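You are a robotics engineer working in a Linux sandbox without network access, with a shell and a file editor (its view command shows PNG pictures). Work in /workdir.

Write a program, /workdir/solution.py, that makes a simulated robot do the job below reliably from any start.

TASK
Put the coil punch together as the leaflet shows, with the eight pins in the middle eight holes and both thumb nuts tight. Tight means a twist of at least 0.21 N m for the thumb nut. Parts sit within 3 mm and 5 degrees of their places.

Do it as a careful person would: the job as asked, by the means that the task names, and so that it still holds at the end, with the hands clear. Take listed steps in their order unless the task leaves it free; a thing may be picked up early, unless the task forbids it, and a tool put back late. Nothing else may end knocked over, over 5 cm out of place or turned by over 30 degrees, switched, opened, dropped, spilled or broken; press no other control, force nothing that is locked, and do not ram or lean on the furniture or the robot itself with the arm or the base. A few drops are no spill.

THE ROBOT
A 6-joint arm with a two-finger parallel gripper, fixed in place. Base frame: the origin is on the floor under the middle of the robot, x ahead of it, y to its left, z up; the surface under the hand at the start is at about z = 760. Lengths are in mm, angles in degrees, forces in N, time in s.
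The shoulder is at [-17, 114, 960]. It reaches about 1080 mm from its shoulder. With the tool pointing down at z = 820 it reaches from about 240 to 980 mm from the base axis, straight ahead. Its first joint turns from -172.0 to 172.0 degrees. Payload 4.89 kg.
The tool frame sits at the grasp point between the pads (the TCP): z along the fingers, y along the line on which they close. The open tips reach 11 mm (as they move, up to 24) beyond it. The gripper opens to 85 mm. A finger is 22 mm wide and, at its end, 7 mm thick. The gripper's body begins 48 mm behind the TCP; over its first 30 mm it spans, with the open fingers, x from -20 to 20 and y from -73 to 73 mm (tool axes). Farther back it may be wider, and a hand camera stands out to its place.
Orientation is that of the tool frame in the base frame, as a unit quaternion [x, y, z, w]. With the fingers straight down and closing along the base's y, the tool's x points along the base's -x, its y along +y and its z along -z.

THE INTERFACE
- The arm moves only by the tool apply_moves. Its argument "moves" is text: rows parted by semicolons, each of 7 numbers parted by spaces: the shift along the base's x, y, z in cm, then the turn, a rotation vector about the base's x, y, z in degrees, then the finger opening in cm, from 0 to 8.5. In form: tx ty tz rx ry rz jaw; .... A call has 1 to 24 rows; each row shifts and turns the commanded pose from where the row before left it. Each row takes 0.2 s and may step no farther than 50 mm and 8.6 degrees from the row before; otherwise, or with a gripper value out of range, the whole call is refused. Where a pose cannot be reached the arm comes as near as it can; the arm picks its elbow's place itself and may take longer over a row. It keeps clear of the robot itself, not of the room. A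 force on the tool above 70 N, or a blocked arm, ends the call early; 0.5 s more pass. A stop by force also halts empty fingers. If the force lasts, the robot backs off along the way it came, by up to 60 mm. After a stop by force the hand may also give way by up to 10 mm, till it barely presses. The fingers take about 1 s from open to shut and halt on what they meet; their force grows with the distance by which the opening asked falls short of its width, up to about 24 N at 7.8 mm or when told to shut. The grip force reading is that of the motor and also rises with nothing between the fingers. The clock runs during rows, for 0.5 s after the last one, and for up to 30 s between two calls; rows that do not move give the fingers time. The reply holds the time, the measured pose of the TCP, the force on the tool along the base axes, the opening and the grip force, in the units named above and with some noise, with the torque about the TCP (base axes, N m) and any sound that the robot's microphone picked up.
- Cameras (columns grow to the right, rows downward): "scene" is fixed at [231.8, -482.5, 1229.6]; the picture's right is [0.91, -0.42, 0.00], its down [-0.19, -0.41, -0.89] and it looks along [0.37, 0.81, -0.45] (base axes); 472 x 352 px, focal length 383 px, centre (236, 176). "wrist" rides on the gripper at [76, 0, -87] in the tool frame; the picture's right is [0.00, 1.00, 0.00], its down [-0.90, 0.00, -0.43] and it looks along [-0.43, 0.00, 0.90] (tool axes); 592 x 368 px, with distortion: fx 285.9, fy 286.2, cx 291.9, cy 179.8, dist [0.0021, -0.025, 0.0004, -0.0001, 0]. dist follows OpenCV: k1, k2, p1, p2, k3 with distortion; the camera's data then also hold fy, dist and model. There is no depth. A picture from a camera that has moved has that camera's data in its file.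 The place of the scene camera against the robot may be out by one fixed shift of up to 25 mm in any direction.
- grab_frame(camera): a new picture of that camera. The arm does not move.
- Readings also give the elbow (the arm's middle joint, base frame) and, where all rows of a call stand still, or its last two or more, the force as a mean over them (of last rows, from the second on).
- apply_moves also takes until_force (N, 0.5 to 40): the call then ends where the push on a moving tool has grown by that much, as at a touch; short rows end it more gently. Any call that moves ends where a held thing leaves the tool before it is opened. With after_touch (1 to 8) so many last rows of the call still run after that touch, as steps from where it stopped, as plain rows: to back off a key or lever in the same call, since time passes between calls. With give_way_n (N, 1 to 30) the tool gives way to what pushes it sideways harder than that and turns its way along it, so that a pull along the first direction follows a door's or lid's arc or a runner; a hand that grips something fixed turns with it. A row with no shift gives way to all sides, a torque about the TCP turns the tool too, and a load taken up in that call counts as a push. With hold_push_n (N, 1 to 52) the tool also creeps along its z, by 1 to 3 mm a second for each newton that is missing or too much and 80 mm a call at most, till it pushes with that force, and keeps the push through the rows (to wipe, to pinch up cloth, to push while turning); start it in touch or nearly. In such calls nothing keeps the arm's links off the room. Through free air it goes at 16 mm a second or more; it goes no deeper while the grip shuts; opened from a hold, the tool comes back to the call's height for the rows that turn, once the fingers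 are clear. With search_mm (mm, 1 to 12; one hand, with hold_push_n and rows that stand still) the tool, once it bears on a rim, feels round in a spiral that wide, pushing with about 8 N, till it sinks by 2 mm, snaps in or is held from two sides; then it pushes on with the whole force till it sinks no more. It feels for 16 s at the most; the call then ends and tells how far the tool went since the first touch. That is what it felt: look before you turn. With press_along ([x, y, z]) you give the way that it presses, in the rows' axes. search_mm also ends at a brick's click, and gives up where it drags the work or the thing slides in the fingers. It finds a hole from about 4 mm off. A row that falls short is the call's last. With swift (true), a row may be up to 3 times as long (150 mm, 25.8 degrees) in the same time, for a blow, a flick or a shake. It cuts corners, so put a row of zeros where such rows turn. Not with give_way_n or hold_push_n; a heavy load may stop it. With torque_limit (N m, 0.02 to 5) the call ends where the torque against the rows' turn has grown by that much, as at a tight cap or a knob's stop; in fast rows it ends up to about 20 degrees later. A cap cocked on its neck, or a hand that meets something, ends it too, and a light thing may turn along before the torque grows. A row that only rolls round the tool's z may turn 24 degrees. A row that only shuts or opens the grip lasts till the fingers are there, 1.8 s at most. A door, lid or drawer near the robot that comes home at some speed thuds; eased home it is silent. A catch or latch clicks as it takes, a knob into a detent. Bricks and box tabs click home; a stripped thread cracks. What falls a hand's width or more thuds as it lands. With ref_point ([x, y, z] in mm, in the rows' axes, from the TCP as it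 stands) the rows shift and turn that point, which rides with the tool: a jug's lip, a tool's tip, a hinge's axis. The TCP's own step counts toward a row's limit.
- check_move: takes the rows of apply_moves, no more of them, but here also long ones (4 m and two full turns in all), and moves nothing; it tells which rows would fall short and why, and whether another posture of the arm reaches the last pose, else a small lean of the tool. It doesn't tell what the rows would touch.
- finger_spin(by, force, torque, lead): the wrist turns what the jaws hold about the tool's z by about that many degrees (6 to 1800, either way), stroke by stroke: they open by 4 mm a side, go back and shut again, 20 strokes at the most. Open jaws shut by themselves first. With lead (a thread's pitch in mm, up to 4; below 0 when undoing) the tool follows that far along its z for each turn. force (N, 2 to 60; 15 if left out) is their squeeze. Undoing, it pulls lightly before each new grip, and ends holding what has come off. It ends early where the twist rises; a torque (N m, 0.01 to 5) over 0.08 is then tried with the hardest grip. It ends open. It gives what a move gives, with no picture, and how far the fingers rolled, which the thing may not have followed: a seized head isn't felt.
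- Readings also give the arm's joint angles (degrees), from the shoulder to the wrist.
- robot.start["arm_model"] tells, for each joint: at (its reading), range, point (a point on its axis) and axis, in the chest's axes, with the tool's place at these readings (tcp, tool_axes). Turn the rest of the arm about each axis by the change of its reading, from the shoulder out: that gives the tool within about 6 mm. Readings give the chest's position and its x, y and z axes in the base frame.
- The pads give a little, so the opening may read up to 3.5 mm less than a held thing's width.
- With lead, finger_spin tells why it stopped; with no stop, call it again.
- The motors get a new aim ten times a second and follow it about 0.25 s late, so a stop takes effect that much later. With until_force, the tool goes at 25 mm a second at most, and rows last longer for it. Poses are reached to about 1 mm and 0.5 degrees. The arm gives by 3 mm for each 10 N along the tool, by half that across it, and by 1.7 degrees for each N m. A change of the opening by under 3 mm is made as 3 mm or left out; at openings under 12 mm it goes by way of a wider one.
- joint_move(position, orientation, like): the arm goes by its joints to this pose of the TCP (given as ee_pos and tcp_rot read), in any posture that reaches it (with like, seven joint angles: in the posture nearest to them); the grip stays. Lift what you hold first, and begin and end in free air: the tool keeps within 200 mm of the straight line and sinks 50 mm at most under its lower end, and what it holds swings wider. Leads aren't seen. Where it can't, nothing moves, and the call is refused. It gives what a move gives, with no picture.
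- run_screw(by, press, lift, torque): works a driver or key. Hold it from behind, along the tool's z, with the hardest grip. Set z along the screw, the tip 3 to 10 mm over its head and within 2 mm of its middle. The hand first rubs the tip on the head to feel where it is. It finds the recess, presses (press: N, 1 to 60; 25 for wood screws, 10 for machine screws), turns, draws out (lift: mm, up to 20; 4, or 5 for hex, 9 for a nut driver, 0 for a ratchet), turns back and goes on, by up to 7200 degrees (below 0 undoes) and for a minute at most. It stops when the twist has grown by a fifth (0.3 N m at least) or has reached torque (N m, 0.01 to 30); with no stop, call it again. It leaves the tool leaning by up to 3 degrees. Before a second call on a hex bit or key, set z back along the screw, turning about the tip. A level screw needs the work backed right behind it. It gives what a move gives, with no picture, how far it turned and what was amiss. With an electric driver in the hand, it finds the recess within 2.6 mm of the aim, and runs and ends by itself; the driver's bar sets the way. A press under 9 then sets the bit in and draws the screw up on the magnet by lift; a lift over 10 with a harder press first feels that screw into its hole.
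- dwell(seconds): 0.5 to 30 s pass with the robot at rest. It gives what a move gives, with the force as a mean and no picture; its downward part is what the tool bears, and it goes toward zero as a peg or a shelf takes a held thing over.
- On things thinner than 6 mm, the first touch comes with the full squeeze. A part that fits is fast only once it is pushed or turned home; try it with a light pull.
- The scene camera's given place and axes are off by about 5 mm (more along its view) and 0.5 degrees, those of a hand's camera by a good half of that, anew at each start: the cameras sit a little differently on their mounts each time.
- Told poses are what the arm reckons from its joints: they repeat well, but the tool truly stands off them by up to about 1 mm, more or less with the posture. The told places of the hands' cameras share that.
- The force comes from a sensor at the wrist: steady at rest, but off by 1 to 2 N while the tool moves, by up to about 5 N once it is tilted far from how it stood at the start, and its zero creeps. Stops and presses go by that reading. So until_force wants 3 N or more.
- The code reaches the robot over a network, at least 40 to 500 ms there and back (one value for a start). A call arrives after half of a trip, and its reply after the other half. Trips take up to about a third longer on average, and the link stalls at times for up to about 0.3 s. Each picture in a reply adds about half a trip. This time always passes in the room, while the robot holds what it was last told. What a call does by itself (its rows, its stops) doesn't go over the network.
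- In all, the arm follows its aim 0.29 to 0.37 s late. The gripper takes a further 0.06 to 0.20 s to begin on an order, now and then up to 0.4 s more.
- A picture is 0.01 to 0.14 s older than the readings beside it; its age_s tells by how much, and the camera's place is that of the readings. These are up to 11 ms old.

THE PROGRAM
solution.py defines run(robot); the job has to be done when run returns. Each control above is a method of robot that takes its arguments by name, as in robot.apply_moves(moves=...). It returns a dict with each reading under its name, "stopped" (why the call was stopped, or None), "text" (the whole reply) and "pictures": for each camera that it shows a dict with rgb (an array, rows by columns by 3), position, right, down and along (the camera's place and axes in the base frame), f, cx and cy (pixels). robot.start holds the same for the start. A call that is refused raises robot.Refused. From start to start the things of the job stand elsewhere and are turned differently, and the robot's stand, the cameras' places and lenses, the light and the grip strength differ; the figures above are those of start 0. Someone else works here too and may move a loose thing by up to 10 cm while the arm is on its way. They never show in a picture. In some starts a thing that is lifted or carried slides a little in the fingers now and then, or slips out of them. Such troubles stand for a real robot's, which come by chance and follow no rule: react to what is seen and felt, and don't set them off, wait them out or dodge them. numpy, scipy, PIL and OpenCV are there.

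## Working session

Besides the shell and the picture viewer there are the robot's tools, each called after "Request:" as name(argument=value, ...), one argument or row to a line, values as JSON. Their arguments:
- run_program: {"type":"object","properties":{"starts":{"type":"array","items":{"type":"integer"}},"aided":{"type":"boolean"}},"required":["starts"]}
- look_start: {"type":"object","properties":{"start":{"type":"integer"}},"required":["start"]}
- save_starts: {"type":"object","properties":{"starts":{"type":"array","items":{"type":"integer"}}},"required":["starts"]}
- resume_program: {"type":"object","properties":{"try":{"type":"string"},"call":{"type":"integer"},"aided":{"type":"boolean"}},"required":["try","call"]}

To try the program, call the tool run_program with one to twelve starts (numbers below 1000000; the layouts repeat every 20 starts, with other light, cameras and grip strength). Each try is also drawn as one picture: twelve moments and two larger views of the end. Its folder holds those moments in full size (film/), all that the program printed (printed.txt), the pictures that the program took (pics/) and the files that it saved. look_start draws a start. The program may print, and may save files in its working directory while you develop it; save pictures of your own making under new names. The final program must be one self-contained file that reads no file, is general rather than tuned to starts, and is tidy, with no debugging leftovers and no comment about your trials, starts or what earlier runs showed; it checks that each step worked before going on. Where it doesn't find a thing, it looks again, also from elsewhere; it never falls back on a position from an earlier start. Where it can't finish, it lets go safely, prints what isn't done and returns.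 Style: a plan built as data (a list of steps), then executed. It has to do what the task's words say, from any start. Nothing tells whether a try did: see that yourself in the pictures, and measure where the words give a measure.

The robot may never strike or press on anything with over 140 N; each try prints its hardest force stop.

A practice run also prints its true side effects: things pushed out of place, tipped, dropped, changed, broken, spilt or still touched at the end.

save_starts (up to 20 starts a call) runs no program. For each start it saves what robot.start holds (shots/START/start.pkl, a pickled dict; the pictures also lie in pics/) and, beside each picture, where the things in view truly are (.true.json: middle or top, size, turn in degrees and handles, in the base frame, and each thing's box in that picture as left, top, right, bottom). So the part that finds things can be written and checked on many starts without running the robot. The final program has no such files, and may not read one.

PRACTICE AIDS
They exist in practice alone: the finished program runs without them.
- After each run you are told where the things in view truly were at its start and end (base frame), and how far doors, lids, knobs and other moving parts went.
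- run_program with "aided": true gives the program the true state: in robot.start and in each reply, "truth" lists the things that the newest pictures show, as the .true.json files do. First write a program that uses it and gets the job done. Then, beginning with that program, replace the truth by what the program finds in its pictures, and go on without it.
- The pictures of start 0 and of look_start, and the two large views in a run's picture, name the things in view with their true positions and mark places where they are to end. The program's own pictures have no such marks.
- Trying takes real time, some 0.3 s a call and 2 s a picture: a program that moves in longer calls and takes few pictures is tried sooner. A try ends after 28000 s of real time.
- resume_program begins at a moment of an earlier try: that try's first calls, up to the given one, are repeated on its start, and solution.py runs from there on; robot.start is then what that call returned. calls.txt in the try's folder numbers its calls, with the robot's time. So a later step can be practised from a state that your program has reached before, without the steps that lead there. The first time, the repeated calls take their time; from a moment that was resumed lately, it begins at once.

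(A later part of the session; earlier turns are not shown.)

```bash
cd /workdir && ls && wc -l src/*.py && cat src/a_head.py src/b_shapes.py
```

```text
build.sh
core.py
dev_log.py
dev_survey.py
dev_x1.py
dev_x2.py
devlib.py
g1.py
g1b.py
g2.py
g3.py
geo.py
geofit.py
layouts.pkl
lg
lib0.py
mont.py
p1.pkl
pics
plan.py
res.sh
runs
sheet.py
shots
show.py
solution.py
src
start0
t_a.py
t_b.py
t_c.py
t_find.py
t_leaf.py
t_x.py
t_x2.py
t_x3.py
v
  104 src/a_head.py
  242 src/b_shapes.py
  306 src/c_view.py
  123 src/d_find.py
  164 src/e_arm.py
   97 src/f_bench.py
  251 src/g_hand.py
  146 src/h_work.py
 1433 total
"""Assembles the coil punch in the order of its leaflet.

Lengths are in mm and angles in degrees. A pose is a 4 x 4 matrix; the frame of a part lies in the
middle of its underside. Parts are found by their colours in pictures of the hand camera and then
measured by fitting their edges, on the table, in the fingers and in their places.
"""
from copy import copy
from dataclasses import dataclass, field
from functools import cached_property, lru_cache

import cv2
import numpy as np
from scipy import ndimage
from scipy.spatial import cKDTree
from scipy.spatial.transform import Rotation

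TABLE = 760.0


class Trouble(Exception):
    """A step went wrong; it may be tried again."""


# ---------------------------------------------------------------- poses

def pose(x=0.0, y=0.0, z=0.0, yaw=0.0):
    c, s = np.cos(np.radians(yaw)), np.sin(np.radians(yaw))
    return np.array([[c, -s, 0, x], [s, c, 0, y], [0, 0, 1, z], [0, 0, 0, 1]], float)


def motion(six):
    """The pose for a shift and a rotation vector."""
    T = np.eye(4)
    T[:3, :3] = cv2.Rodrigues(np.radians(np.asarray(six[3:], float)))[0]
    T[:3, 3] = six[:3]
    return T


def turn(x=0.0, y=0.0, z=0.0):
    return motion([0, 0, 0, x, y, z])


def rotvec(R):
    return Rotation.from_matrix(R[:3, :3]).as_rotvec(degrees=True)


def six_of(T):
    return np.r_[T[:3, 3], rotvec(T)]


def inv(T):
    out = np.eye(4)
    out[:3, :3] = T[:3, :3].T
    out[:3, 3] = -T[:3, :3].T @ T[:3, 3]
    return out


def apply(T, points):
    return np.asarray(points) @ T[:3, :3].T + T[:3, 3]


def nudged(T, step, pivot):
    """The pose after a small motion about a pivot that is given in its own frame."""
    return T @ pivot @ motion(step) @ inv(pivot)


def shifted(T, shift):
    out = T.copy()
    out[:3, 3] += shift
    return out


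def raised(T, height):
    return shifted(T, [0, 0, height])


def yaw_of(T):
    return np.degrees(np.arctan2(-T[0, 1], T[1, 1]))


def wrap(angle):
    return (angle + 180) % 360 - 180


def apart(A, B):
    return float(np.hypot(*(A[:2, 3] - B[:2, 3])))


def angle_between(A, B):
    return float(np.linalg.norm(rotvec(inv(A) @ B)))


def span(reach, step):
    n = int(np.ceil(reach / step - 1e-9))
    return np.arange(-n, n + 1) * step


def grid(*axes):
    return np.stack(np.meshgrid(*axes, indexing="ij"), -1).reshape(-1, len(axes))


SAME, DOWN = np.eye(4), turn(y=180)


# ---------------------------------------------------------------- shapes

class Box:
    def __init__(self, x, y, z):
        self.lo, self.hi = np.array([x, y, z], float).T

    def cuts(self, eye, rays, grow):
        """Which of the stretches from the eye to eye + ray pass through the solid."""
        with np.errstate(divide="ignore", invalid="ignore"):
            a, b = (self.lo - grow - eye) / rays, (self.hi + grow - eye) / rays
        enter, leave = np.minimum(a, b).max(-1), np.maximum(a, b).min(-1)
        return (enter < leave) & (enter < 1) & (leave > 0)

    def covers(self, xy, grow=0.0):
        return ((xy > self.lo[:2] - grow) & (xy < self.hi[:2] + grow)).all(-1)

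    def skin(self, step):
        counts = np.ceil((self.hi - self.lo) / step).astype(int) + 1
        points = grid(*[np.linspace(a, b, n) for a, b, n in zip(self.lo, self.hi, counts)])
        return points[((points == self.lo) | (points == self.hi)).any(1)]


class Rod:
    """An upright cylinder."""

    def __init__(self, x, y, radius, z):
        self.xy, self.radius, self.z = np.array([x, y], float), radius, np.array(z, float)

    def cuts(self, eye, rays, grow):
        off = eye[:2] - self.xy
        a, b = (rays[..., :2] ** 2).sum(-1) + 1e-9, rays[..., :2] @ off
        root = np.sqrt(np.maximum(b * b - a * (off @ off - (self.radius + grow) ** 2), 0))
        with np.errstate(divide="ignore", invalid="ignore"):
            low, high = ((h - eye[2]) / rays[..., 2] for h in self.z + [-grow, grow])
        enter = np.maximum((-b - root) / a, np.minimum(low, high))
        leave = np.minimum((-b + root) / a, np.maximum(low, high))
        return (enter < leave) & (enter < 1) & (leave > 0)

    def covers(self, xy, grow=0.0):
        return np.linalg.norm(xy - self.xy, axis=-1) < self.radius + grow

    def skin(self, step):
        count = int(2 * np.pi * self.radius / step) + 4
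        levels = np.linspace(*self.z, int(np.ceil(np.ptp(self.z) / step)) + 1)
        return np.vstack([circle(*self.xy, z, self.radius, count)[:, :3] for z in levels])

    def flanks(self, eye):
        """The two lines of the outline, as seen from the eye."""
        off = eye[:2] - self.xy
        half = np.arccos(min(1.0, self.radius / max(np.hypot(*off), 1e-6)))
        angles = np.arctan2(off[1], off[0]) + np.array([half, -half])
        feet = self.xy + self.radius * np.c_[np.cos(angles), np.sin(angles)]
        step = max(1.5, np.ptp(self.z) / 14)
        return np.vstack([line([*p, self.z[0]], [*p, self.z[1]], step) for p in feet])


# Edges are tables of samples: point, direction, and whether the left side is known to be the darker.

def line(a, b, step=6.0):
    a, b = np.array(a, float), np.array(b, float)
    length = np.linalg.norm(b - a)
    n = max(3, int(length / step))
    share = (np.arange(n)[:, None] + 0.5) / n
    return np.c_[a + share * (b - a), np.tile((b - a) / length, (n, 1)), np.zeros(n)]


def circle(x, y, z, radius, n=16, hole=False):
    a = (np.arange(n) + 0.5) * 2 * np.pi / n
    c, s = np.cos(a), np.sin(a)
    return np.c_[x + radius * c, y + radius * s, np.full(n, z), -s, c, 0 * a, np.full(n, float(hole))]


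def rectangle(x, y, z, step=6.0):
    corners = [(x[0], y[0], z), (x[1], y[0], z), (x[1], y[1], z), (x[0], y[1], z)]
    return np.vstack([line(corners[i - 1], corners[i], step) for i in range(4)])


def uprights(x, y, z):
    return np.vstack([line([a, b, z[0]], [a, b, z[1]], 4) for a in x for b in y])


def both(half):
    return (-half, half)


@dataclass(eq=False)
class Kind:
    """What a sort of thing looks like and how it is held."""
    name: str
    solids: list
    edges: list
    rounds: list = field(default_factory=list)      # cylinders whose outline can be seen
    colour: str = "white"
    level: float = 0.0                              # height at which its colour is sought
    bare: list = field(default_factory=list)        # patches on it without that colour
    yaws: tuple = (0,)                              # headings to try, as arguments of arange
    rests: tuple = (0,)                             # heights above the table at which it may lie

    @cached_property
    def samples(self):
        return np.vstack(self.edges)

    @cached_property
    def skin(self):
        return np.vstack([solid.skin(5.0) for solid in self.solids])

    @cached_property
    def radius(self):
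        return float(np.hypot(*self.skin[:, :2].T).max())

    def seen_from(self, eye):
        return np.vstack([self.samples] + [rod.flanks(eye) for rod in self.rounds])

    def covers(self, xy, grow=0.0):
        return np.any([solid.covers(xy, grow) for solid in self.solids], axis=0)


@dataclass(eq=False)
class Thing:
    kind: Kind
    pose: np.ndarray
    riders: list = field(default_factory=list)      # things that sit in or on it

    def move_to(self, T):
        for rider in self.riders:
            rider.move_to(T @ inv(self.pose) @ rider.pose)
        self.pose = T

    @property
    def skin(self):
        return apply(self.pose, self.kind.skin)

    def covers(self, xy, grow=0.0):
        return self.kind.covers((xy - self.pose[:2, 3]) @ self.pose[:2, :2], grow)


# ---------------------------------------------------------------- the parts

DECK, ROW, POST_TOP = 40.0, 25.0, 125.0
POSTS = (-98.0, 98.0)
HOLES = (np.arange(12) - 5.5) * 12.7
DOWEL_X, DOWELS = -62.5, (-48.0, -16.0)
NESTS = [(x, y) for x in (-45, -15, 15, 45) for y in (-18, 18)]

BASE = Kind(
    "punch base",
    [Box(both(125), both(65), (0, DECK))]
    + [Rod(x, ROW, 4, (DECK, POST_TOP)) for x in POSTS]
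    + [Rod(x, ROW, 14, (DECK, DECK + 3)) for x in POSTS]
    + [Rod(DOWEL_X, y, 3, (DECK, DECK + 14)) for y in DOWELS],
    [rectangle(both(85), (-64.6, 47.5), DECK), rectangle(both(124.7), both(64.7), DECK - 1, 12)]
    + [circle(x, ROW, DECK, 3.25, 8, hole=True) for x in HOLES]
    + [circle(x, ROW, DECK + 2.9, 14, 20) for x in POSTS]
    + [circle(x, ROW, POST_TOP, 3, 8) for x in POSTS],
    rounds=[Rod(x, ROW, 4, (DECK + 6, POST_TOP - 3)) for x in POSTS],
    colour="blue", level=DECK - 6, bare=[Box(both(85), (-80, 47), (0, 1))], yaws=(0, 360, 5))

TRAY = Kind(
    "chip tray",
    [Box(both(74), both(56), (0, 3)), Box(both(74), (-56, -54), (0, 20)), Box(both(74), (54, 56), (0, 20)),
     Box((-74, -72), both(56), (0, 20)), Box((72, 74), both(56), (0, 20)), Box(both(6), (-85, -57), (0, 29))],
    [rectangle(both(74.1), both(56.3), 19.8, 4), rectangle(both(73.8), both(56.1), 0.5, 8),
     rectangle(both(70.3), both(52.7), 5.1, 8), rectangle(both(6.1), (-84.7, -57), 28.8, 2.5)],
    colour="red", level=12, yaws=(0, 360, 5))

STOP = Kind(
    "paper stop", [Box(both(10), both(28), (0, 20))],
    [rectangle(both(9.9), both(27.9), 20, 3), rectangle(both(10), both(28), 0, 5)]
    + [circle(0, y, 20, 3.45, 14, hole=True) for y in both(16)],
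    colour="yellow", level=12, yaws=(0, 180, 7.5))


def plate(name, thickness, bore, **looks):
    """A perforated plate; one mark of its row is blank, which tells its ends apart."""
    return Kind(
        name, [Box(both(115), both(17), (0, thickness))],
        [rectangle(both(115), both(17), thickness), rectangle(both(115), both(17), 0, 12)]
        + [circle(x, 0, thickness, bore, 10, hole=True) for x in np.delete(HOLES, 8)]
        + [circle(x, 0, thickness, 4.35, 16, hole=True) for x in POSTS],
        yaws=(0, 180, 2.5), rests=(14, 0), **looks)


STRIPPER = plate("stripper plate", 6, 3.65, colour="hole", level=6)
CARRIER = plate("pin carrier", 12, 3.12, colour="yellow", level=7)

BAR = Kind(
    "pressure bar", [Box(both(115), both(14), (11, 21))] + [Rod(x, 0, 11, (0, 11)) for x in POSTS],
    [rectangle(both(114.8), both(13.8), 21, 4), rectangle(both(114.8), both(13.8), 11, 8)]
    + [circle(x, 0, 21, 4.55, 24, hole=True) for x in POSTS],
    colour="dark", level=16, yaws=(0, 180, 2.5), rests=(14, 0))

SPRING = Kind(
    "die spring", [Rod(0, 0, 8.7, (0, 25))],
    [circle(0, 0, 24.4, 6, 20, hole=True), circle(0, 0, 24.2, 8.7, 24), circle(0, 0, 1, 8.7, 16)],
    rounds=[Rod(0, 0, 8.7, (2, 23))], colour="green", level=13)

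NUT = Kind(
    "thumb nut", [Rod(0, 0, 14.7, (0, 15))],
    [circle(0, 0, 15, 4.2, 20, hole=True), circle(0, 0, 15, 14.6, 32), circle(0, 0, 4.7, 14.6, 20)],
    colour="yellow", level=8)

PIN = Kind(
    "punch pin", [Rod(0, 0, 3, (0, 41)), Rod(0, 0, 5.5, (41, 51))],
    [circle(0, 0, 50.9, 5.3, 20), circle(0, 0, 41, 5.4, 20), circle(0, 0, 0.5, 2.6, 16)],
    rounds=[Rod(0, 0, 2.95, (2, 40)), Rod(0, 0, 5.45, (41, 51))], level=46)

BLOCK = Kind(
    "pin block", [Box(both(62), both(34), (0, 28))],
    [rectangle(both(61.9), both(33.9), 27.9, 4), rectangle(both(62), both(34), 0, 8),
     uprights(both(62), both(34), (0, 28))],
    colour="brown", level=16, yaws=(0, 180, 5))


def fingertip(opening):
    """How far the tips reach beyond the tool's origin."""
    return 24.3 - 57.15 + np.sqrt(57.15 ** 2 - (opening / 2 - 5.7) ** 2)


def hand(opening):
    """The gripper with its camera, in the tool's frame."""
    tip, side = fingertip(opening), opening / 2
    solids = [Box(both(20), both(73), (-85, -48)), Rod(0, 0, 40, (-200, -75)),
              Box((-56, 110), both(20), (-120, -78))]
    for half, inner, outer, low, high in ((11, 0, 7, 0, 38), (11, 7, 14, 6, 36), (13, 4, 22, 33, 46),
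                                          (20, 0, 34, 44, 58), (20, -6, 46, 58, 75)):
        for sign in both(1):
            y = sorted(sign * np.minimum([side + inner, side + outer], [60, 73]))
            solids.append(Box(both(half), y, (tip - high, tip - low)))
    return solids


@lru_cache(maxsize=None)
def hand_skin(opening):
    return np.vstack([solid.skin(6.0) for solid in hand(opening)])


# The leaflet: x to its right, y up the sheet. Its drawings are (x, y, half width, half height).
SHEET_SIZE, SHEET_LEAN = (420, 303), 30.0
DRAWINGS = [(-152, 220, 36, 18), (-55, 212, 34, 18), (50, 212, 42, 22), (151, 215, 34, 18),
            (-152, 125, 34, 16), (-52, 128, 34, 20), (50, 120, 40, 20), (151, 126, 30, 22),
            (-152, 38, 28, 18), (-28, 55, 42, 26), (125, 55, 53, 28), (-115, 287, 82, 9)]
```

```bash
cd /workdir && cat src/c_view.py
```

```text
# ---------------------------------------------------------------- pictures

def told_pose(picture):
    T = np.eye(4)
    axes = np.array([picture["right"], picture["down"], picture["along"]], float).T
    T[:3, :3] = Rotation.from_matrix(axes).as_matrix()
    T[:3, 3] = picture["position"]
    return T


def ramp(value, low, high):
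    return np.clip((value - low) / (high - low), 0, 1).astype(np.float32)


def sample(image, uv, how=cv2.INTER_LINEAR):
    """The image's values at a two-dimensional array of pixel positions."""
    uv = uv.astype(np.float32)
    return cv2.remap(image, uv[..., 0], uv[..., 1], how, borderMode=cv2.BORDER_REPLICATE)


class View:
    """A picture of the hand camera. `mount` is the camera's pose in the tool's frame."""

    def __init__(self, picture, tool, mount, opening):
        self.rgb = np.asarray(picture["rgb"], np.float32)
        self.tool, self.pose, self.opening = tool, tool @ mount, opening
        self.load = None        # what the fingers hold
        self.focal = np.array([picture["f"], picture.get("fy", picture["f"])])
        self.centre = np.array([picture["cx"], picture["cy"]])
        self.dist = np.array(picture.get("dist", np.zeros(5)), float)

    @property
    def eye(self):
        return self.pose[:3, 3]

    def project(self, points):
        q = (points - self.eye) @ self.pose[:3, :3]
        depth = np.maximum(q[..., 2], 1e-3)
        x, y = np.clip(q[..., 0] / depth, -1.4, 1.4), np.clip(q[..., 1] / depth, -1.0, 1.0)
        k1, k2, p1, p2, k3 = self.dist
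        r = x * x + y * y
        gain = 1 + r * (k1 + r * (k2 + r * k3))
        bent = np.stack([x * gain + 2 * p1 * x * y + p2 * (r + 2 * x * x),
                         y * gain + p1 * (r + 2 * y * y) + 2 * p2 * x * y], -1)
        return bent * self.focal + self.centre

    def inside(self, uv, margin=3):
        return ((uv > margin) & (uv < np.array(self.rgb.shape[1::-1]) - 1 - margin)).all(-1)

    def pixel(self, uv):
        """Row and column of the nearest pixels."""
        return np.clip(np.rint(uv[..., ::-1]), 0, np.array(self.rgb.shape[:2]) - 1).astype(np.int32)

    def rays(self, uv):
        lens = np.array([[self.focal[0], 0, self.centre[0]], [0, self.focal[1], self.centre[1]], [0, 0, 1]])
        flat = cv2.undistortPoints(np.asarray(uv, float).reshape(-1, 1, 2), lens, self.dist)[:, 0]
        return np.c_[flat, np.ones(len(flat))] @ self.pose[:3, :3].T

    def on_level(self, uv, z):
        rays = self.rays(uv)
        return self.eye + rays * ((z - self.eye[2]) / np.minimum(rays[:, 2], -1e-3))[:, None]

    def hidden_by(self, T, solids, points, grow):
        back = inv(T)
        eye = apply(back, self.eye)
        rays = apply(back, points) - eye
        return np.any([solid.cuts(eye, rays, grow) for solid in solids], axis=0)

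    def shows(self, points, things=(), slack=0.8):
        """Which points lie in the picture, clear of the fingers, of their load and of these things."""
        seen = self.inside(self.project(points))
        covers = [(self.tool, hand(self.opening)[3:])]
        covers += [(thing.pose, thing.kind.solids) for thing in (self.load, *things) if thing]
        for T, solids in covers:
            seen[seen] = ~self.hidden_by(T, solids, points[seen], slack)
        return seen

    @cached_property
    def fingers(self):
        """The pixels on and next to the fingers."""
        height, width = self.rgb.shape[:2]
        rays = self.rays(grid(np.arange(2, height + 2, 4), np.arange(2, width + 2, 4))[:, ::-1])
        mask = self.hidden_by(self.tool, hand(self.opening)[3:], self.eye + 500 * rays, 4)
        return np.kron(mask.reshape(-(-height // 4), -1), np.ones((4, 4), bool))

    @cached_property
    def balanced(self):
        """The picture with the cloth on the table made white."""
        pixels = self.rgb[::4, ::4].reshape(-1, 3) + 1
        bright, pale = pixels.max(1), pixels.min(1) / pixels.max(1)
        cloth = (pale > 0.75) & (bright < 250) & (bright > 0.6 * np.percentile(bright, 90))
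        white = np.median(pixels[cloth], 0) if cloth.sum() > 100 else np.full(3, np.percentile(bright, 90))
        return cv2.GaussianBlur(self.rgb, (0, 0), 0.6) / white.astype(np.float32)

    @cached_property
    def colours(self):
        """For each colour, how well every pixel has it, from 0 to 1."""
        hue, saturation, value = cv2.split(cv2.cvtColor(self.balanced, cv2.COLOR_RGB2HSV))
        vivid = ramp(saturation, 0.22, 0.4) * ramp(value * saturation, 0.04, 0.09)

        def near(middle, half):
            return vivid * ramp(abs(wrap(hue - middle)), half + 3, half - 3)

        around = cv2.morphologyEx(value, cv2.MORPH_CLOSE, np.ones((41, 41), np.uint8)) + 0.02
        close_by = cv2.morphologyEx(value, cv2.MORPH_CLOSE, np.ones((15, 15), np.uint8)) + 0.02
        return {"red": near(0, 14), "brown": near(25, 10), "yellow": near(52, 16), "green": near(130, 35),
                "blue": near(205, 22), "vivid": vivid * ramp(saturation, 0.35, 0.45),
                "dark": ramp(value / around, 0.75, 0.45) * (1 - vivid),
                "hole": ramp(value / close_by, 0.85, 0.55) * ramp(close_by, 0.4, 0.55),
                "white": ramp(value, 0.45, 0.6) * ramp(saturation, 0.25, 0.15), "black": ramp(value, 0.35, 0.25)}

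    @cached_property
    def slopes(self):
        """Per pixel, relative to brightness: the colour's structure tensor and the grey's gradient."""
        smooth = cv2.GaussianBlur(self.rgb, (0, 0), 0.9)
        scale = 8 * (smooth.mean(2, keepdims=True) + 25)
        dx, dy = cv2.Sobel(smooth, -1, 1, 0) / scale, cv2.Sobel(smooth, -1, 0, 1) / scale
        return np.dstack([(dx * dx).mean(2), (dx * dy).mean(2), (dy * dy).mean(2), dx.mean(2), dy.mean(2)])


# ---------------------------------------------------------------- fitting edges

@dataclass
class Fit:
    pose: np.ndarray
    support: float      # share of the visible edge samples that lie on an edge of the picture
    count: int          # visible samples

    def good(self, support=0.5, count=20):
        return self.support >= support and self.count >= count


class Outline:
    """The edge samples of a kind at a pose that a view shows, with their normals in the picture."""

    def __init__(self, view, kind, T, others=()):
        edges = kind.seen_from(apply(inv(T), view.eye))
        world = apply(T, edges[:, :3])
        keep = view.shows(world, others) & ~view.hidden_by(T, kind.solids, world, -0.7)
        edges, world = edges[keep], world[keep]
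        self.view, self.points, self.hole = view, edges[:, :3], edges[:, 6] > 0
        self.uv = view.project(world)
        along = view.project(world + 0.1 * edges[:, 3:6] @ T[:3, :3].T) - self.uv
        self.along = along / (np.linalg.norm(along, axis=1, keepdims=True) + 1e-9)
        self.normal = self.along[:, ::-1] * [-1, 1]

    def jacobian(self, T, pivot):
        """Pixels per step of the part's six freedoms."""
        steps = [self.view.project(apply(nudged(T, step, pivot), self.points)) for step in 0.05 * np.eye(6)]
        return (np.stack(steps, -1) - self.uv[..., None]) / 0.05

    def response(self, uv):
        """How much of an edge of the right direction each sample meets at these pixels, from 0 to 1."""
        rows, columns = np.moveaxis(self.view.pixel(uv), -1, 0)
        xx, xy, yy, gx, gy = np.moveaxis(self.view.slopes[rows, columns], -1, 0)
        nx, ny = self.normal.T.astype(np.float32)
        across = np.maximum(xx * nx * nx + 2 * xy * nx * ny + yy * ny * ny, 0)
        strength = np.where(self.hole, gx * nx + gy * ny, np.sqrt(across))
        strength = np.maximum(strength - 0.7 * np.sqrt(np.maximum(xx + yy - across, 0)), 0)
        return strength / (strength + 0.05)

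    def match(self, reach):
        """Seeks the edge along each normal. Gives the offsets in pixels and where there is one."""
        offsets = span(reach + 1.5, 0.25)
        uv = self.uv[:, None] + self.normal[:, None] * offsets[:, None]
        profile = np.mean([sample(self.view.rgb, uv + side * self.along[:, None], cv2.INTER_CUBIC)
                           for side in (-0.7, 0, 0.7)], axis=0)
        slope = 4 * ndimage.gaussian_filter1d(profile, 2, axis=1, order=1)
        slope = np.where(self.hole[:, None], slope.mean(2), np.sqrt((slope ** 2).mean(2)))
        a, b, c = slope[:, :-2], slope[:, 1:-1], slope[:, 2:]
        peaks = (b > a) & (b >= c) & (b > 1.5 + 0.015 * profile.mean((1, 2))[:, None])
        peaks &= abs(offsets[1:-1]) <= reach
        best = (peaks * np.sqrt(abs(b)) * np.exp(-(offsets[1:-1] / reach) ** 2)).argmax(1)
        a, b, c, found = (table[np.arange(len(best)), best] for table in (a, b, c, peaks))
        return offsets[best + 1] + 0.125 * (a - c) / np.minimum(a - 2 * b + c, -1e-6), found


def outlines(views, kind, T, others=()):
    every = (Outline(view, kind, T, others) for view in views)
    return [outline for outline in every if len(outline.uv) >= 4]


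def sweep(views, kind, T, ranges, others=(), pivot=SAME):
    """Tries all poses within the ranges of the six freedoms, and gives the one that meets most edges."""
    seen = outlines(views, kind, T, others)
    if not seen:
        return T
    jacobians = [outline.jacobian(T, pivot) for outline in seen]
    gain = np.percentile(np.linalg.norm(np.vstack(jacobians), axis=1), 80, axis=0)
    step = np.minimum(1.5 / np.maximum(gain, 1e-3), 3.0)
    while np.prod(2 * np.ceil(np.asarray(ranges) / step) + 1) > 12000:
        step *= 1.1
    trials = grid(*map(span, ranges, step)).astype(np.float32)
    score = 0
    for outline, J in zip(seen, jacobians):
        flat, uv = J.reshape(-1, 6).T.astype(np.float32), outline.uv.astype(np.float32)
        score += np.concatenate([outline.response(uv + (some @ flat).reshape(len(some), -1, 2)).sum(1)
                                 for some in np.array_split(trials, len(trials) // 500 + 1)])
    far = (trials / np.maximum(ranges, 1e-3)) ** 2
    return nudged(T, trials[np.argmax(score * (1 - 0.04 * far.sum(1)))], pivot)


def robust_step(J, miss, at, spread, scale):
    """The step that best explains the misses; `at` is the way come so far from the prior."""
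    prior = np.diag(1 / np.maximum(spread, 1e-4) ** 2)
    step = np.zeros(len(at))
    for _ in range(5):
        weight = 1 / (1 + ((miss - J @ step) / scale) ** 2) ** 2 / 0.5 ** 2
        step = np.linalg.solve(J.T @ (J * weight[:, None]) + prior, J.T @ (miss * weight) - prior @ at)
    return step


def refine(views, kind, T, spread, others=(), pivot=SAME, prior=None):
    """Fits the pose to the edges nearby; `spread` is how far each freedom may be from the prior."""
    prior = T if prior is None else prior
    for reach in (3.0, 2.5, 1.5, 1.5):
        seen = outlines(views, kind, T, others)
        if not seen:
            return Fit(T, 0.0, 0)
        miss, found = map(np.concatenate, zip(*[outline.match(reach) for outline in seen]))
        J = np.vstack([np.einsum("nc,nck->nk", o.normal, o.jacobian(T, pivot)) for o in seen])
        at = six_of(inv(prior @ pivot) @ T @ pivot)
        step = robust_step(J[found], miss[found], at, np.asarray(spread, float), reach / 2)
        T = nudged(T, step, pivot)
    return Fit(T, float(np.mean(found & (abs(miss - J @ step) < 0.7))), len(miss))


def measure(views, kind, T, reach, swing=0.0, others=(), lift=0.4):
    """Measures a thing that stands upright within `reach` mm and `swing` degrees of a pose."""
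    swing = swing if len(kind.yaws) > 1 else 0.0
    T = sweep(views, kind, T, (reach, reach, 0, 0, 0, swing), others)
    return refine(views, kind, T, (3, 3, lift, 0, 0, 3 if swing else 0), others)


def calibrate(views, T, mount):
    """Fits the camera's mount along with the base's pose. Gives both."""
    spread = np.array([5, 5, 0, 0, 0, 3, 4, 4, 4, 0.6, 0.6, 0.6])
    alone = [refine([view], BASE, sweep([view], BASE, T, (13, 13, 0, 0, 0, 2)), (5, 5, 5, 1, 1, 3))
             for view in views]
    usable = [(view, fit.pose) for view, fit in zip(views, alone) if fit.good(0.55, 120)]
    if len(usable) < 3:
        raise Trouble("the base is not seen well enough to calibrate the camera")
    spots = [Outline(view, BASE, found) for view, found in usable]

    def pixels(change):
        for view in views:
            view.pose = view.tool @ mount @ motion(change[6:])
        return np.concatenate([o.view.project(apply(T @ motion(change[:6]), o.points)).ravel() for o in spots])

    seen, change = np.concatenate([o.uv.ravel() for o in spots]), np.zeros(12)
    for scale in (30, 5, 1, 0.5):
        now = pixels(change)
        J = np.stack([pixels(change + step) - now for step in 0.01 * np.eye(12)], 1) / 0.01
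        change = change + robust_step(J, seen - now, change, spread, scale)
    if np.median(abs(seen - pixels(change))) > 0.6:
        raise Trouble("the views of the base do not agree")
    return mount @ motion(change[6:]), T @ motion(change[:6])


# ---------------------------------------------------------------- the leaflet

def sheet_points(step, margin=0.0):
    """Points of the leaflet on its sheet, and in the frame of its foot on the table."""
    width, height = SHEET_SIZE
    flat = grid(span(width / 2 + margin - step, step), np.arange(step / 2, height + margin, step))
    lean = np.radians(SHEET_LEAN)
    return flat, np.c_[flat[:, 0], flat[:, 1] * np.sin(lean), flat[:, 1] * np.cos(lean)]


def find_leaflet(views, middle, reach, step, swing, count):
    """Correlates the layout of the drawings with the pictures. Gives the best pose and its score."""
    flat, points = sheet_points(count)
    ink = np.any([(abs(flat - box[:2]) < box[2:]).all(1) for box in DRAWINGS], axis=0).astype(np.float32)
    shifts = grid(span(reach[0], step), span(reach[1], step), [0])
    best = (middle, -1.0)
    lights = [cv2.GaussianBlur(np.minimum(view.balanced.min(2), 1), (0, 0), 2.5) for view in views]
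    for angle in span(swing, step / 3):
        T = middle @ pose(yaw=angle)
        world = apply(T, points)
        total = np.zeros((len(shifts), len(points)), np.float32)
        weight = np.zeros_like(total)
        for view, light in zip(views, lights):
            uv = view.project(world + shifts[:, None])
            seen = view.inside(uv) & ~view.fingers[tuple(np.moveaxis(view.pixel(uv), -1, 0))]
            total += seen * sample(light, uv)
            weight += seen
        seen = weight > 0
        n = np.maximum(seen.sum(1, keepdims=True), 1)
        light = total / np.maximum(weight, 1)
        light, dark = seen * (light - light.sum(1, keepdims=True) / n), seen * (ink - (seen @ ink)[:, None] / n)
        score = -(light * dark).sum(1) / np.sqrt((light ** 2).sum(1) * (dark ** 2).sum(1) + 1e-6)
        score *= np.sqrt(seen.mean(1))
        if score.max() > best[1]:
            best = (shifted(T, shifts[score.argmax()]), float(score.max()))
    return best


def leaflet_thing(T):
    """The leaflet as an obstacle: the sheet, and the room of its stand behind it."""
    width, height = SHEET_SIZE
    lean = np.radians(SHEET_LEAN)
    levels = np.linspace(0, height, 21)
    stairs = [Box(both(width / 2), (a * np.sin(lean), b * np.sin(lean) + 8), (a * np.cos(lean), b * np.cos(lean)))
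              for a, b in zip(levels, levels[1:])]
    return Thing(Kind("leaflet", stairs + [Box(both(width / 2), (0, 190), (0, 3))], []), T)
```

```bash
cd /workdir && cat src/d_find.py src/e_arm.py
```

```text
# ---------------------------------------------------------------- finding things

class Map:
    """Pictures laid out on a level plane, over a window of the table."""
    CELL = 2.0

    def __init__(self, views, low, high, leaflet):
        self.views, self.low, self.leaflet = views, np.array(low, float), leaflet
        axes = [np.arange(a, b, self.CELL) for a, b in zip(low, high)]
        self.xy = grid(*axes).reshape(len(axes[0]), len(axes[1]), 2)

    @cached_property
    def weights(self):
        """How much each view counts in each cell: most where it looks straight down."""
        coarse = self.xy[::4, ::4]
        points = np.c_[coarse.reshape(-1, 2), np.full(coarse[..., 0].size, TABLE + 14)]
        out = []
        for view in self.views:
            rays = points - view.eye
            seen = view.shows(points, slack=4) & ~behind_leaflet(self.leaflet, view.eye, points)
            weight = seen * (rays[:, 2] ** 2 / (rays ** 2).sum(1)) ** 6 * (300 / rays[:, 2]) ** 2
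            weight = weight.reshape(coarse.shape[:2]).astype(np.float32)
            weight = cv2.blur(cv2.erode(weight, np.ones((3, 3))), (2, 2))
            out.append(np.kron(weight, np.ones((4, 4), np.float32))[:len(self.xy), :self.xy.shape[1]])
        return out

    def layers(self, colour, height):
        """For each view that adds to the map: its weights, and the colour on the plane at that height."""
        points = np.dstack([self.xy, np.full(self.xy.shape[:2], TABLE + height)])
        for view, weight in zip(self.views, self.weights):
            if weight.any():
                window = ndimage.find_objects((weight > 0).astype(np.uint8))[0]
                layer = np.zeros_like(weight)
                layer[window] = sample(view.colours[colour], view.project(points[window]))
                yield weight, layer

    def blend(self, colour, height):
        total = sum(weight * layer for weight, layer in self.layers(colour, height))
        return np.float32(total / (sum(self.weights) + 1e-9))

    def floor(self, things):
        """The points of bare table, and those with something on them that is none of these things."""
        xy = self.xy[::2, ::2].reshape(-1, 2)
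        points = np.c_[xy, np.full(len(xy), TABLE + 2)]
        votes = np.zeros((len(xy), 3))
        for view, weight in zip(self.views, self.weights):
            weight = weight[::2, ::2].ravel()
            cells = np.flatnonzero(weight > 0)
            cells = cells[view.shows(points[cells], things, slack=5)]
            pixels = tuple(view.pixel(view.project(points[cells])).T)
            marked = np.maximum(view.colours["vivid"], view.colours["black"])[pixels]
            votes[cells] += weight[cells, None] * np.c_[view.colours["white"][pixels], marked, np.ones(len(cells))]
        for thing in things:
            votes[thing.covers(xy, 8)] = 0
        bare, foreign = (votes[:, :2] > 0.5 * votes[:, 2:]).T
        foreign = ndimage.binary_opening(foreign.reshape(self.xy[::2, ::2].shape[:2]), np.ones((2, 2))).ravel()
        return xy[bare], xy[foreign], xy[votes[:, 2] > 0]

    def stencil(self, kind, yaw):
        """Adds up the colour where the kind has it, and takes off what lies around."""
        offsets = span(kind.radius + 14, self.CELL)
        xy = grid(offsets, offsets).reshape(len(offsets), -1, 2) @ pose(yaw=yaw)[:2, :2]
        on = kind.covers(xy)
        off = kind.covers(xy, 13) & ~kind.covers(xy, 5)
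        for patch in kind.bare:
            on, off = on & ~patch.covers(xy), off | patch.covers(xy, -3)
        if kind.colour == "hole":
            gap = np.min([np.hypot(xy[..., 0] - x, xy[..., 1]) for x in (*HOLES, *POSTS)], axis=0)
            on, off = gap < 3, (gap > 5.5) & kind.covers(xy, -3)
        return np.float32(on / on.sum() - off / off.sum())

    def candidates(self, kind, taken, count):
        """The likeliest poses of a kind, away from the things already known."""
        layer = self.blend(kind.colour, kind.rests[0] + kind.level)
        for thing in taken:
            layer[thing.covers(self.xy, 4)] = 0
        yaws = np.arange(*kind.yaws) if len(kind.yaws) > 1 else kind.yaws
        best, heading = np.full(layer.shape, -1, np.float32), np.zeros(layer.shape)
        for yaw in yaws:
            score = cv2.filter2D(layer, -1, self.stencil(kind, yaw), borderType=cv2.BORDER_CONSTANT)
            heading[score > best] = yaw
            best = np.maximum(best, score)
        for _ in range(count):
            cell = np.unravel_index(best.argmax(), best.shape)
            if best[cell] < 0.25:
                return
            yield pose(*self.xy[cell], TABLE, heading[cell]), float(best[cell])
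            best[np.linalg.norm(self.xy - self.xy[cell], axis=-1) < 25] = 0

    def best_views(self, kind, T):
        points = apply(T, kind.skin[::7])
        merit = [view.shows(points, slack=2).mean() ** 3 / np.linalg.norm(view.eye - T[:3, 3]) ** 3
                 for view in self.views]
        return [self.views[i] for i in np.argsort(merit)[::-1][:2] if merit[i] > 0.4 * max(merit)]

    def find(self, kind, taken=(), count=1):
        """Up to `count` things of a kind, each confirmed by its edges."""
        found = []
        for T, score in self.candidates(kind, taken, count + 2):
            views = self.best_views(kind, T)
            flips = (0, 180) if kind in (STRIPPER, CARRIER, BASE) else (0,)
            fits = [measure(views, kind, T @ pose(z=rest, yaw=flip), 10, 5, lift=2)
                    for rest in kind.rests for flip in flips] if views else []
            fit = max(fits, key=lambda f: f.support, default=None)
            if fit and fit.good(0.45):
                fit.pose[2, 3] = TABLE + min(kind.rests, key=lambda rest: abs(TABLE + rest - fit.pose[2, 3]))
                found.append((fit.support * score, Thing(kind, fit.pose)))
        things = []
        for _, thing in sorted(found, key=lambda entry: -entry[0]):
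            if len(things) < count and all(apart(thing.pose, other.pose) > kind.radius for other in things):
                things.append(thing)
        return things


def behind_leaflet(leaflet, eye, points, margin=12):
    """Which points the leaflet hides from the eye, or has right behind them."""
    back = inv(leaflet.pose @ turn(x=90 - SHEET_LEAN))
    eye, points = apply(back, eye), apply(back, points)
    share = eye[2] / (eye[2] - points[:, 2] + 1e-9)
    x, y, _ = (eye + (points - eye) * share[:, None]).T
    return ((share > 0) & (share < 1.02) & (abs(x) < SHEET_SIZE[0] / 2 + margin)
            & (y > 0) & (y < SHEET_SIZE[1] + margin))

# ---------------------------------------------------------------- the arm

class Chain:
    """The arm's kinematics, to tell in advance which poses it reaches."""

    def __init__(self, start):
        model, used = start["arm_model"], [0, 1, 3, 4, 5, 6]
        chest = np.eye(4)
        chest[:3, :3], chest[:3, 3] = np.array(start["chest axes"]).T, start["chest position"]
        self.home = np.array(model["at"])[used]
        self.limits = np.array(model["range"])[used] + [8, -8]
        self.limits[2, 0] += 12
        self.points = apply(chest, np.array(model["point"])[used])
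        self.axes = np.array(model["axis"])[used] @ chest[:3, :3].T
        tool = np.eye(4)
        tool[:3, :3], tool[:3, 3] = np.array(model["tool_axes"]).T, model["tcp"]
        self.tool = chest @ tool

    def forward(self, joints):
        """The tool's pose, and the points and axes of the joints."""
        T, points, axes = np.eye(4), [], []
        for point, axis, angle in zip(self.points, self.axes, joints - self.home):
            points.append(apply(T, point))
            axes.append(T[:3, :3] @ axis)
            step = turn(*axis * angle)
            step[:3, 3] = point - step[:3, :3] @ point
            T = T @ step
        return T @ self.tool, np.array(points), np.array(axes)

    def azimuth(self, T):
        return np.degrees(np.arctan2(*(T[:2, 3] - self.points[0, :2])[::-1]))

    def solve(self, T):
        """The joints for a pose, elbow up and with room to spare, or None."""
        joints = self.home.copy()
        swing = self.azimuth(T) - self.azimuth(self.tool)
        joints[0] += swing
        joints[5] += swing - wrap(yaw_of(T) - yaw_of(self.tool))
        for _ in range(25):
            now, points, axes = self.forward(joints)
            miss = np.r_[T[:3, 3] - now[:3, 3], 300 * np.radians(rotvec(T[:3, :3] @ now[:3, :3].T))]
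            if np.linalg.norm(miss) < 0.5:
                joints[5] = wrap(joints[5])
                within = (joints > self.limits[:, 0]) & (joints < self.limits[:, 1])
                return joints if within.all() else None
            J = np.r_[np.cross(axes, now[:3, 3] - points).T, 300 * axes.T]
            step = np.degrees(np.linalg.solve(J.T @ J + 100 * np.eye(6), J.T @ miss))
            joints += step / max(1, abs(step).max() / 25)
            joints[2] = max(joints[2], 5)
        return None

    def between(self, A, B, step, swing):
        """Poses from A to B. The tool turns the way round that its last joint allows."""
        yaw = wrap(yaw_of(B) - yaw_of(A))
        if abs(yaw) > 10:
            rolls = [wrap(self.home[5] + self.azimuth(T) - self.azimuth(self.tool) - yaw_of(T) + yaw_of(self.tool))
                     if joints is None else joints[5] for T in (A, B) for joints in [self.solve(T)]]
            wanted = self.azimuth(B) - self.azimuth(A) - (rolls[1] - rolls[0])
            yaw += 360 * np.round((wanted - yaw) / 360)
        lean = rotvec(pose(yaw=-yaw) @ B @ inv(A))
        shift = B[:3, 3] - A[:3, 3]
        n = int(max(1, np.ceil(np.linalg.norm(shift) / step), np.ceil(np.hypot(yaw, np.linalg.norm(lean)) / swing)))
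        poses = [pose(yaw=s * yaw) @ turn(*s * lean) @ A for s in np.arange(1, n + 1) / n]
        for i, T in enumerate(poses):
            T[:3, 3] = A[:3, 3] + shift * (i + 1) / n
        return poses

    def through(self, start, goals, step=40.0):
        poses = [start]
        for goal in goals:
            poses += self.between(poses[-1], goal, step, 8.0)
        return poses[1:]

    def reaches(self, *poses):
        return all(self.solve(T) is not None for T in poses)

    def drawn_in(self, T, distance):
        """The pose, that much nearer to the robot."""
        outward = np.r_[T[:2, 3] - self.points[0, :2], 0]
        return shifted(T, -distance * outward / np.linalg.norm(outward))

    def within_reach(self, T):
        """The nearest pose toward the robot that the arm reaches."""
        nearer = (self.drawn_in(T, distance) for distance in range(0, 300, 15))
        return next((near for near in nearer if self.reaches(near)), T)


class Arm:
    """Moves the tool to poses, and takes pictures."""

    def __init__(self, robot):
        self.robot, self.chain = robot, Chain(robot.start)
        self.read(robot.start)
        self.aim, self.jaw = self.pose, min(self.opening, 85.0)
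        self.mount = inv(self.pose) @ told_pose(robot.start["pictures"]["wrist"])

    def read(self, reply):
        self.reply = reply
        self.pose = np.eye(4)
        self.pose[:3, :3] = Rotation.from_quat(reply["tcp_rot"]).as_matrix()
        self.pose[:3, 3] = reply["ee_pos"]
        self.force, self.torque = np.array(reply["wrist_force"]), np.array(reply["wrist_torque"])
        self.opening = reply["width"]

    def rows(self, poses):
        steps = [np.r_[(B[:3, 3] - A[:3, 3]) / 10, rotvec(B @ inv(A)), self.jaw / 10]
                 for A, B in zip([self.aim] + poses, poses)]
        return "; ".join(" ".join(f"{value:.4f}" for value in step) for step in steps)

    def can_follow(self, poses):
        some = poses[::-1][::len(poses) // 24 + 1][::-1]
        return not self.robot.check_move(moves=self.rows(some)).get("would fall short")

    def follow(self, poses, jaw=None, rest=0, **options):
        """Runs through the poses, a row each. Tells whether it got to the end."""
        self.jaw = self.jaw if jaw is None else float(np.clip(jaw, 0, 85))
        poses = poses + [poses[-1] if poses else self.aim] * rest
        for first in range(0, len(poses), 24):
            some = poses[first:first + 24]
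            self.read(self.robot.apply_moves(moves=self.rows(some), **options))
            self.aim = some[-1]
            miss = six_of(inv(self.aim) @ self.pose)
            if self.reply["stopped"] or np.linalg.norm(miss[:3]) > 8 or np.linalg.norm(miss[3:]) > 3:
                self.aim = self.pose
                return False
        return True

    def move(self, *goals, step=40.0, **options):
        return self.follow(self.chain.through(self.aim, goals, step), **options)

    def rise(self, height, **options):
        return self.move(raised(self.aim, height), **options)

    def grip(self, opening):
        self.follow([], jaw=opening, rest=3)

    def settle(self, goal, point=(0, 0, 0), across=0.6, height=1.0, heading=1.0):
        """Brings a point of the tool's frame to where the goal has it, within these tolerances.

        The arm ignores tiny corrections, and lands a little differently after each larger one. So it
        steps aside and comes back, aiming off by its mean error, till it happens to land well.
        """
        self.move(goal)
        errors = []
        for _ in range(10):
            if (abs(rotvec(goal @ inv(self.pose))) < (0.45, 0.45, heading)).all():
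                break
            errors.append(rotvec(self.pose @ inv(self.aim)))
            aim = turn(*-np.mean(errors, axis=0)) @ goal
            aim[:3, 3] = self.aim[:3, 3]
            self.follow([aim @ pose(yaw=1.2), aim], rest=1)
        errors = []
        for attempt in range(24):
            miss = apply(goal, point) - apply(self.pose, point)
            if np.hypot(*miss[:2]) < across * (1 + attempt / 20) and abs(miss[2]) < height * (1 + attempt / 20):
                break
            errors.append(self.aim[:3, 3] + miss)
            aim = self.aim.copy()
            aim[:3, 3] = np.mean(errors, axis=0)
            self.follow([shifted(aim, [1.5, 1.5, 1.5]), aim], rest=1)

    def view(self):
        picture = self.robot.grab_frame(camera="wrist")["pictures"]["wrist"]
        return View(picture, self.pose, self.mount, self.opening)
```

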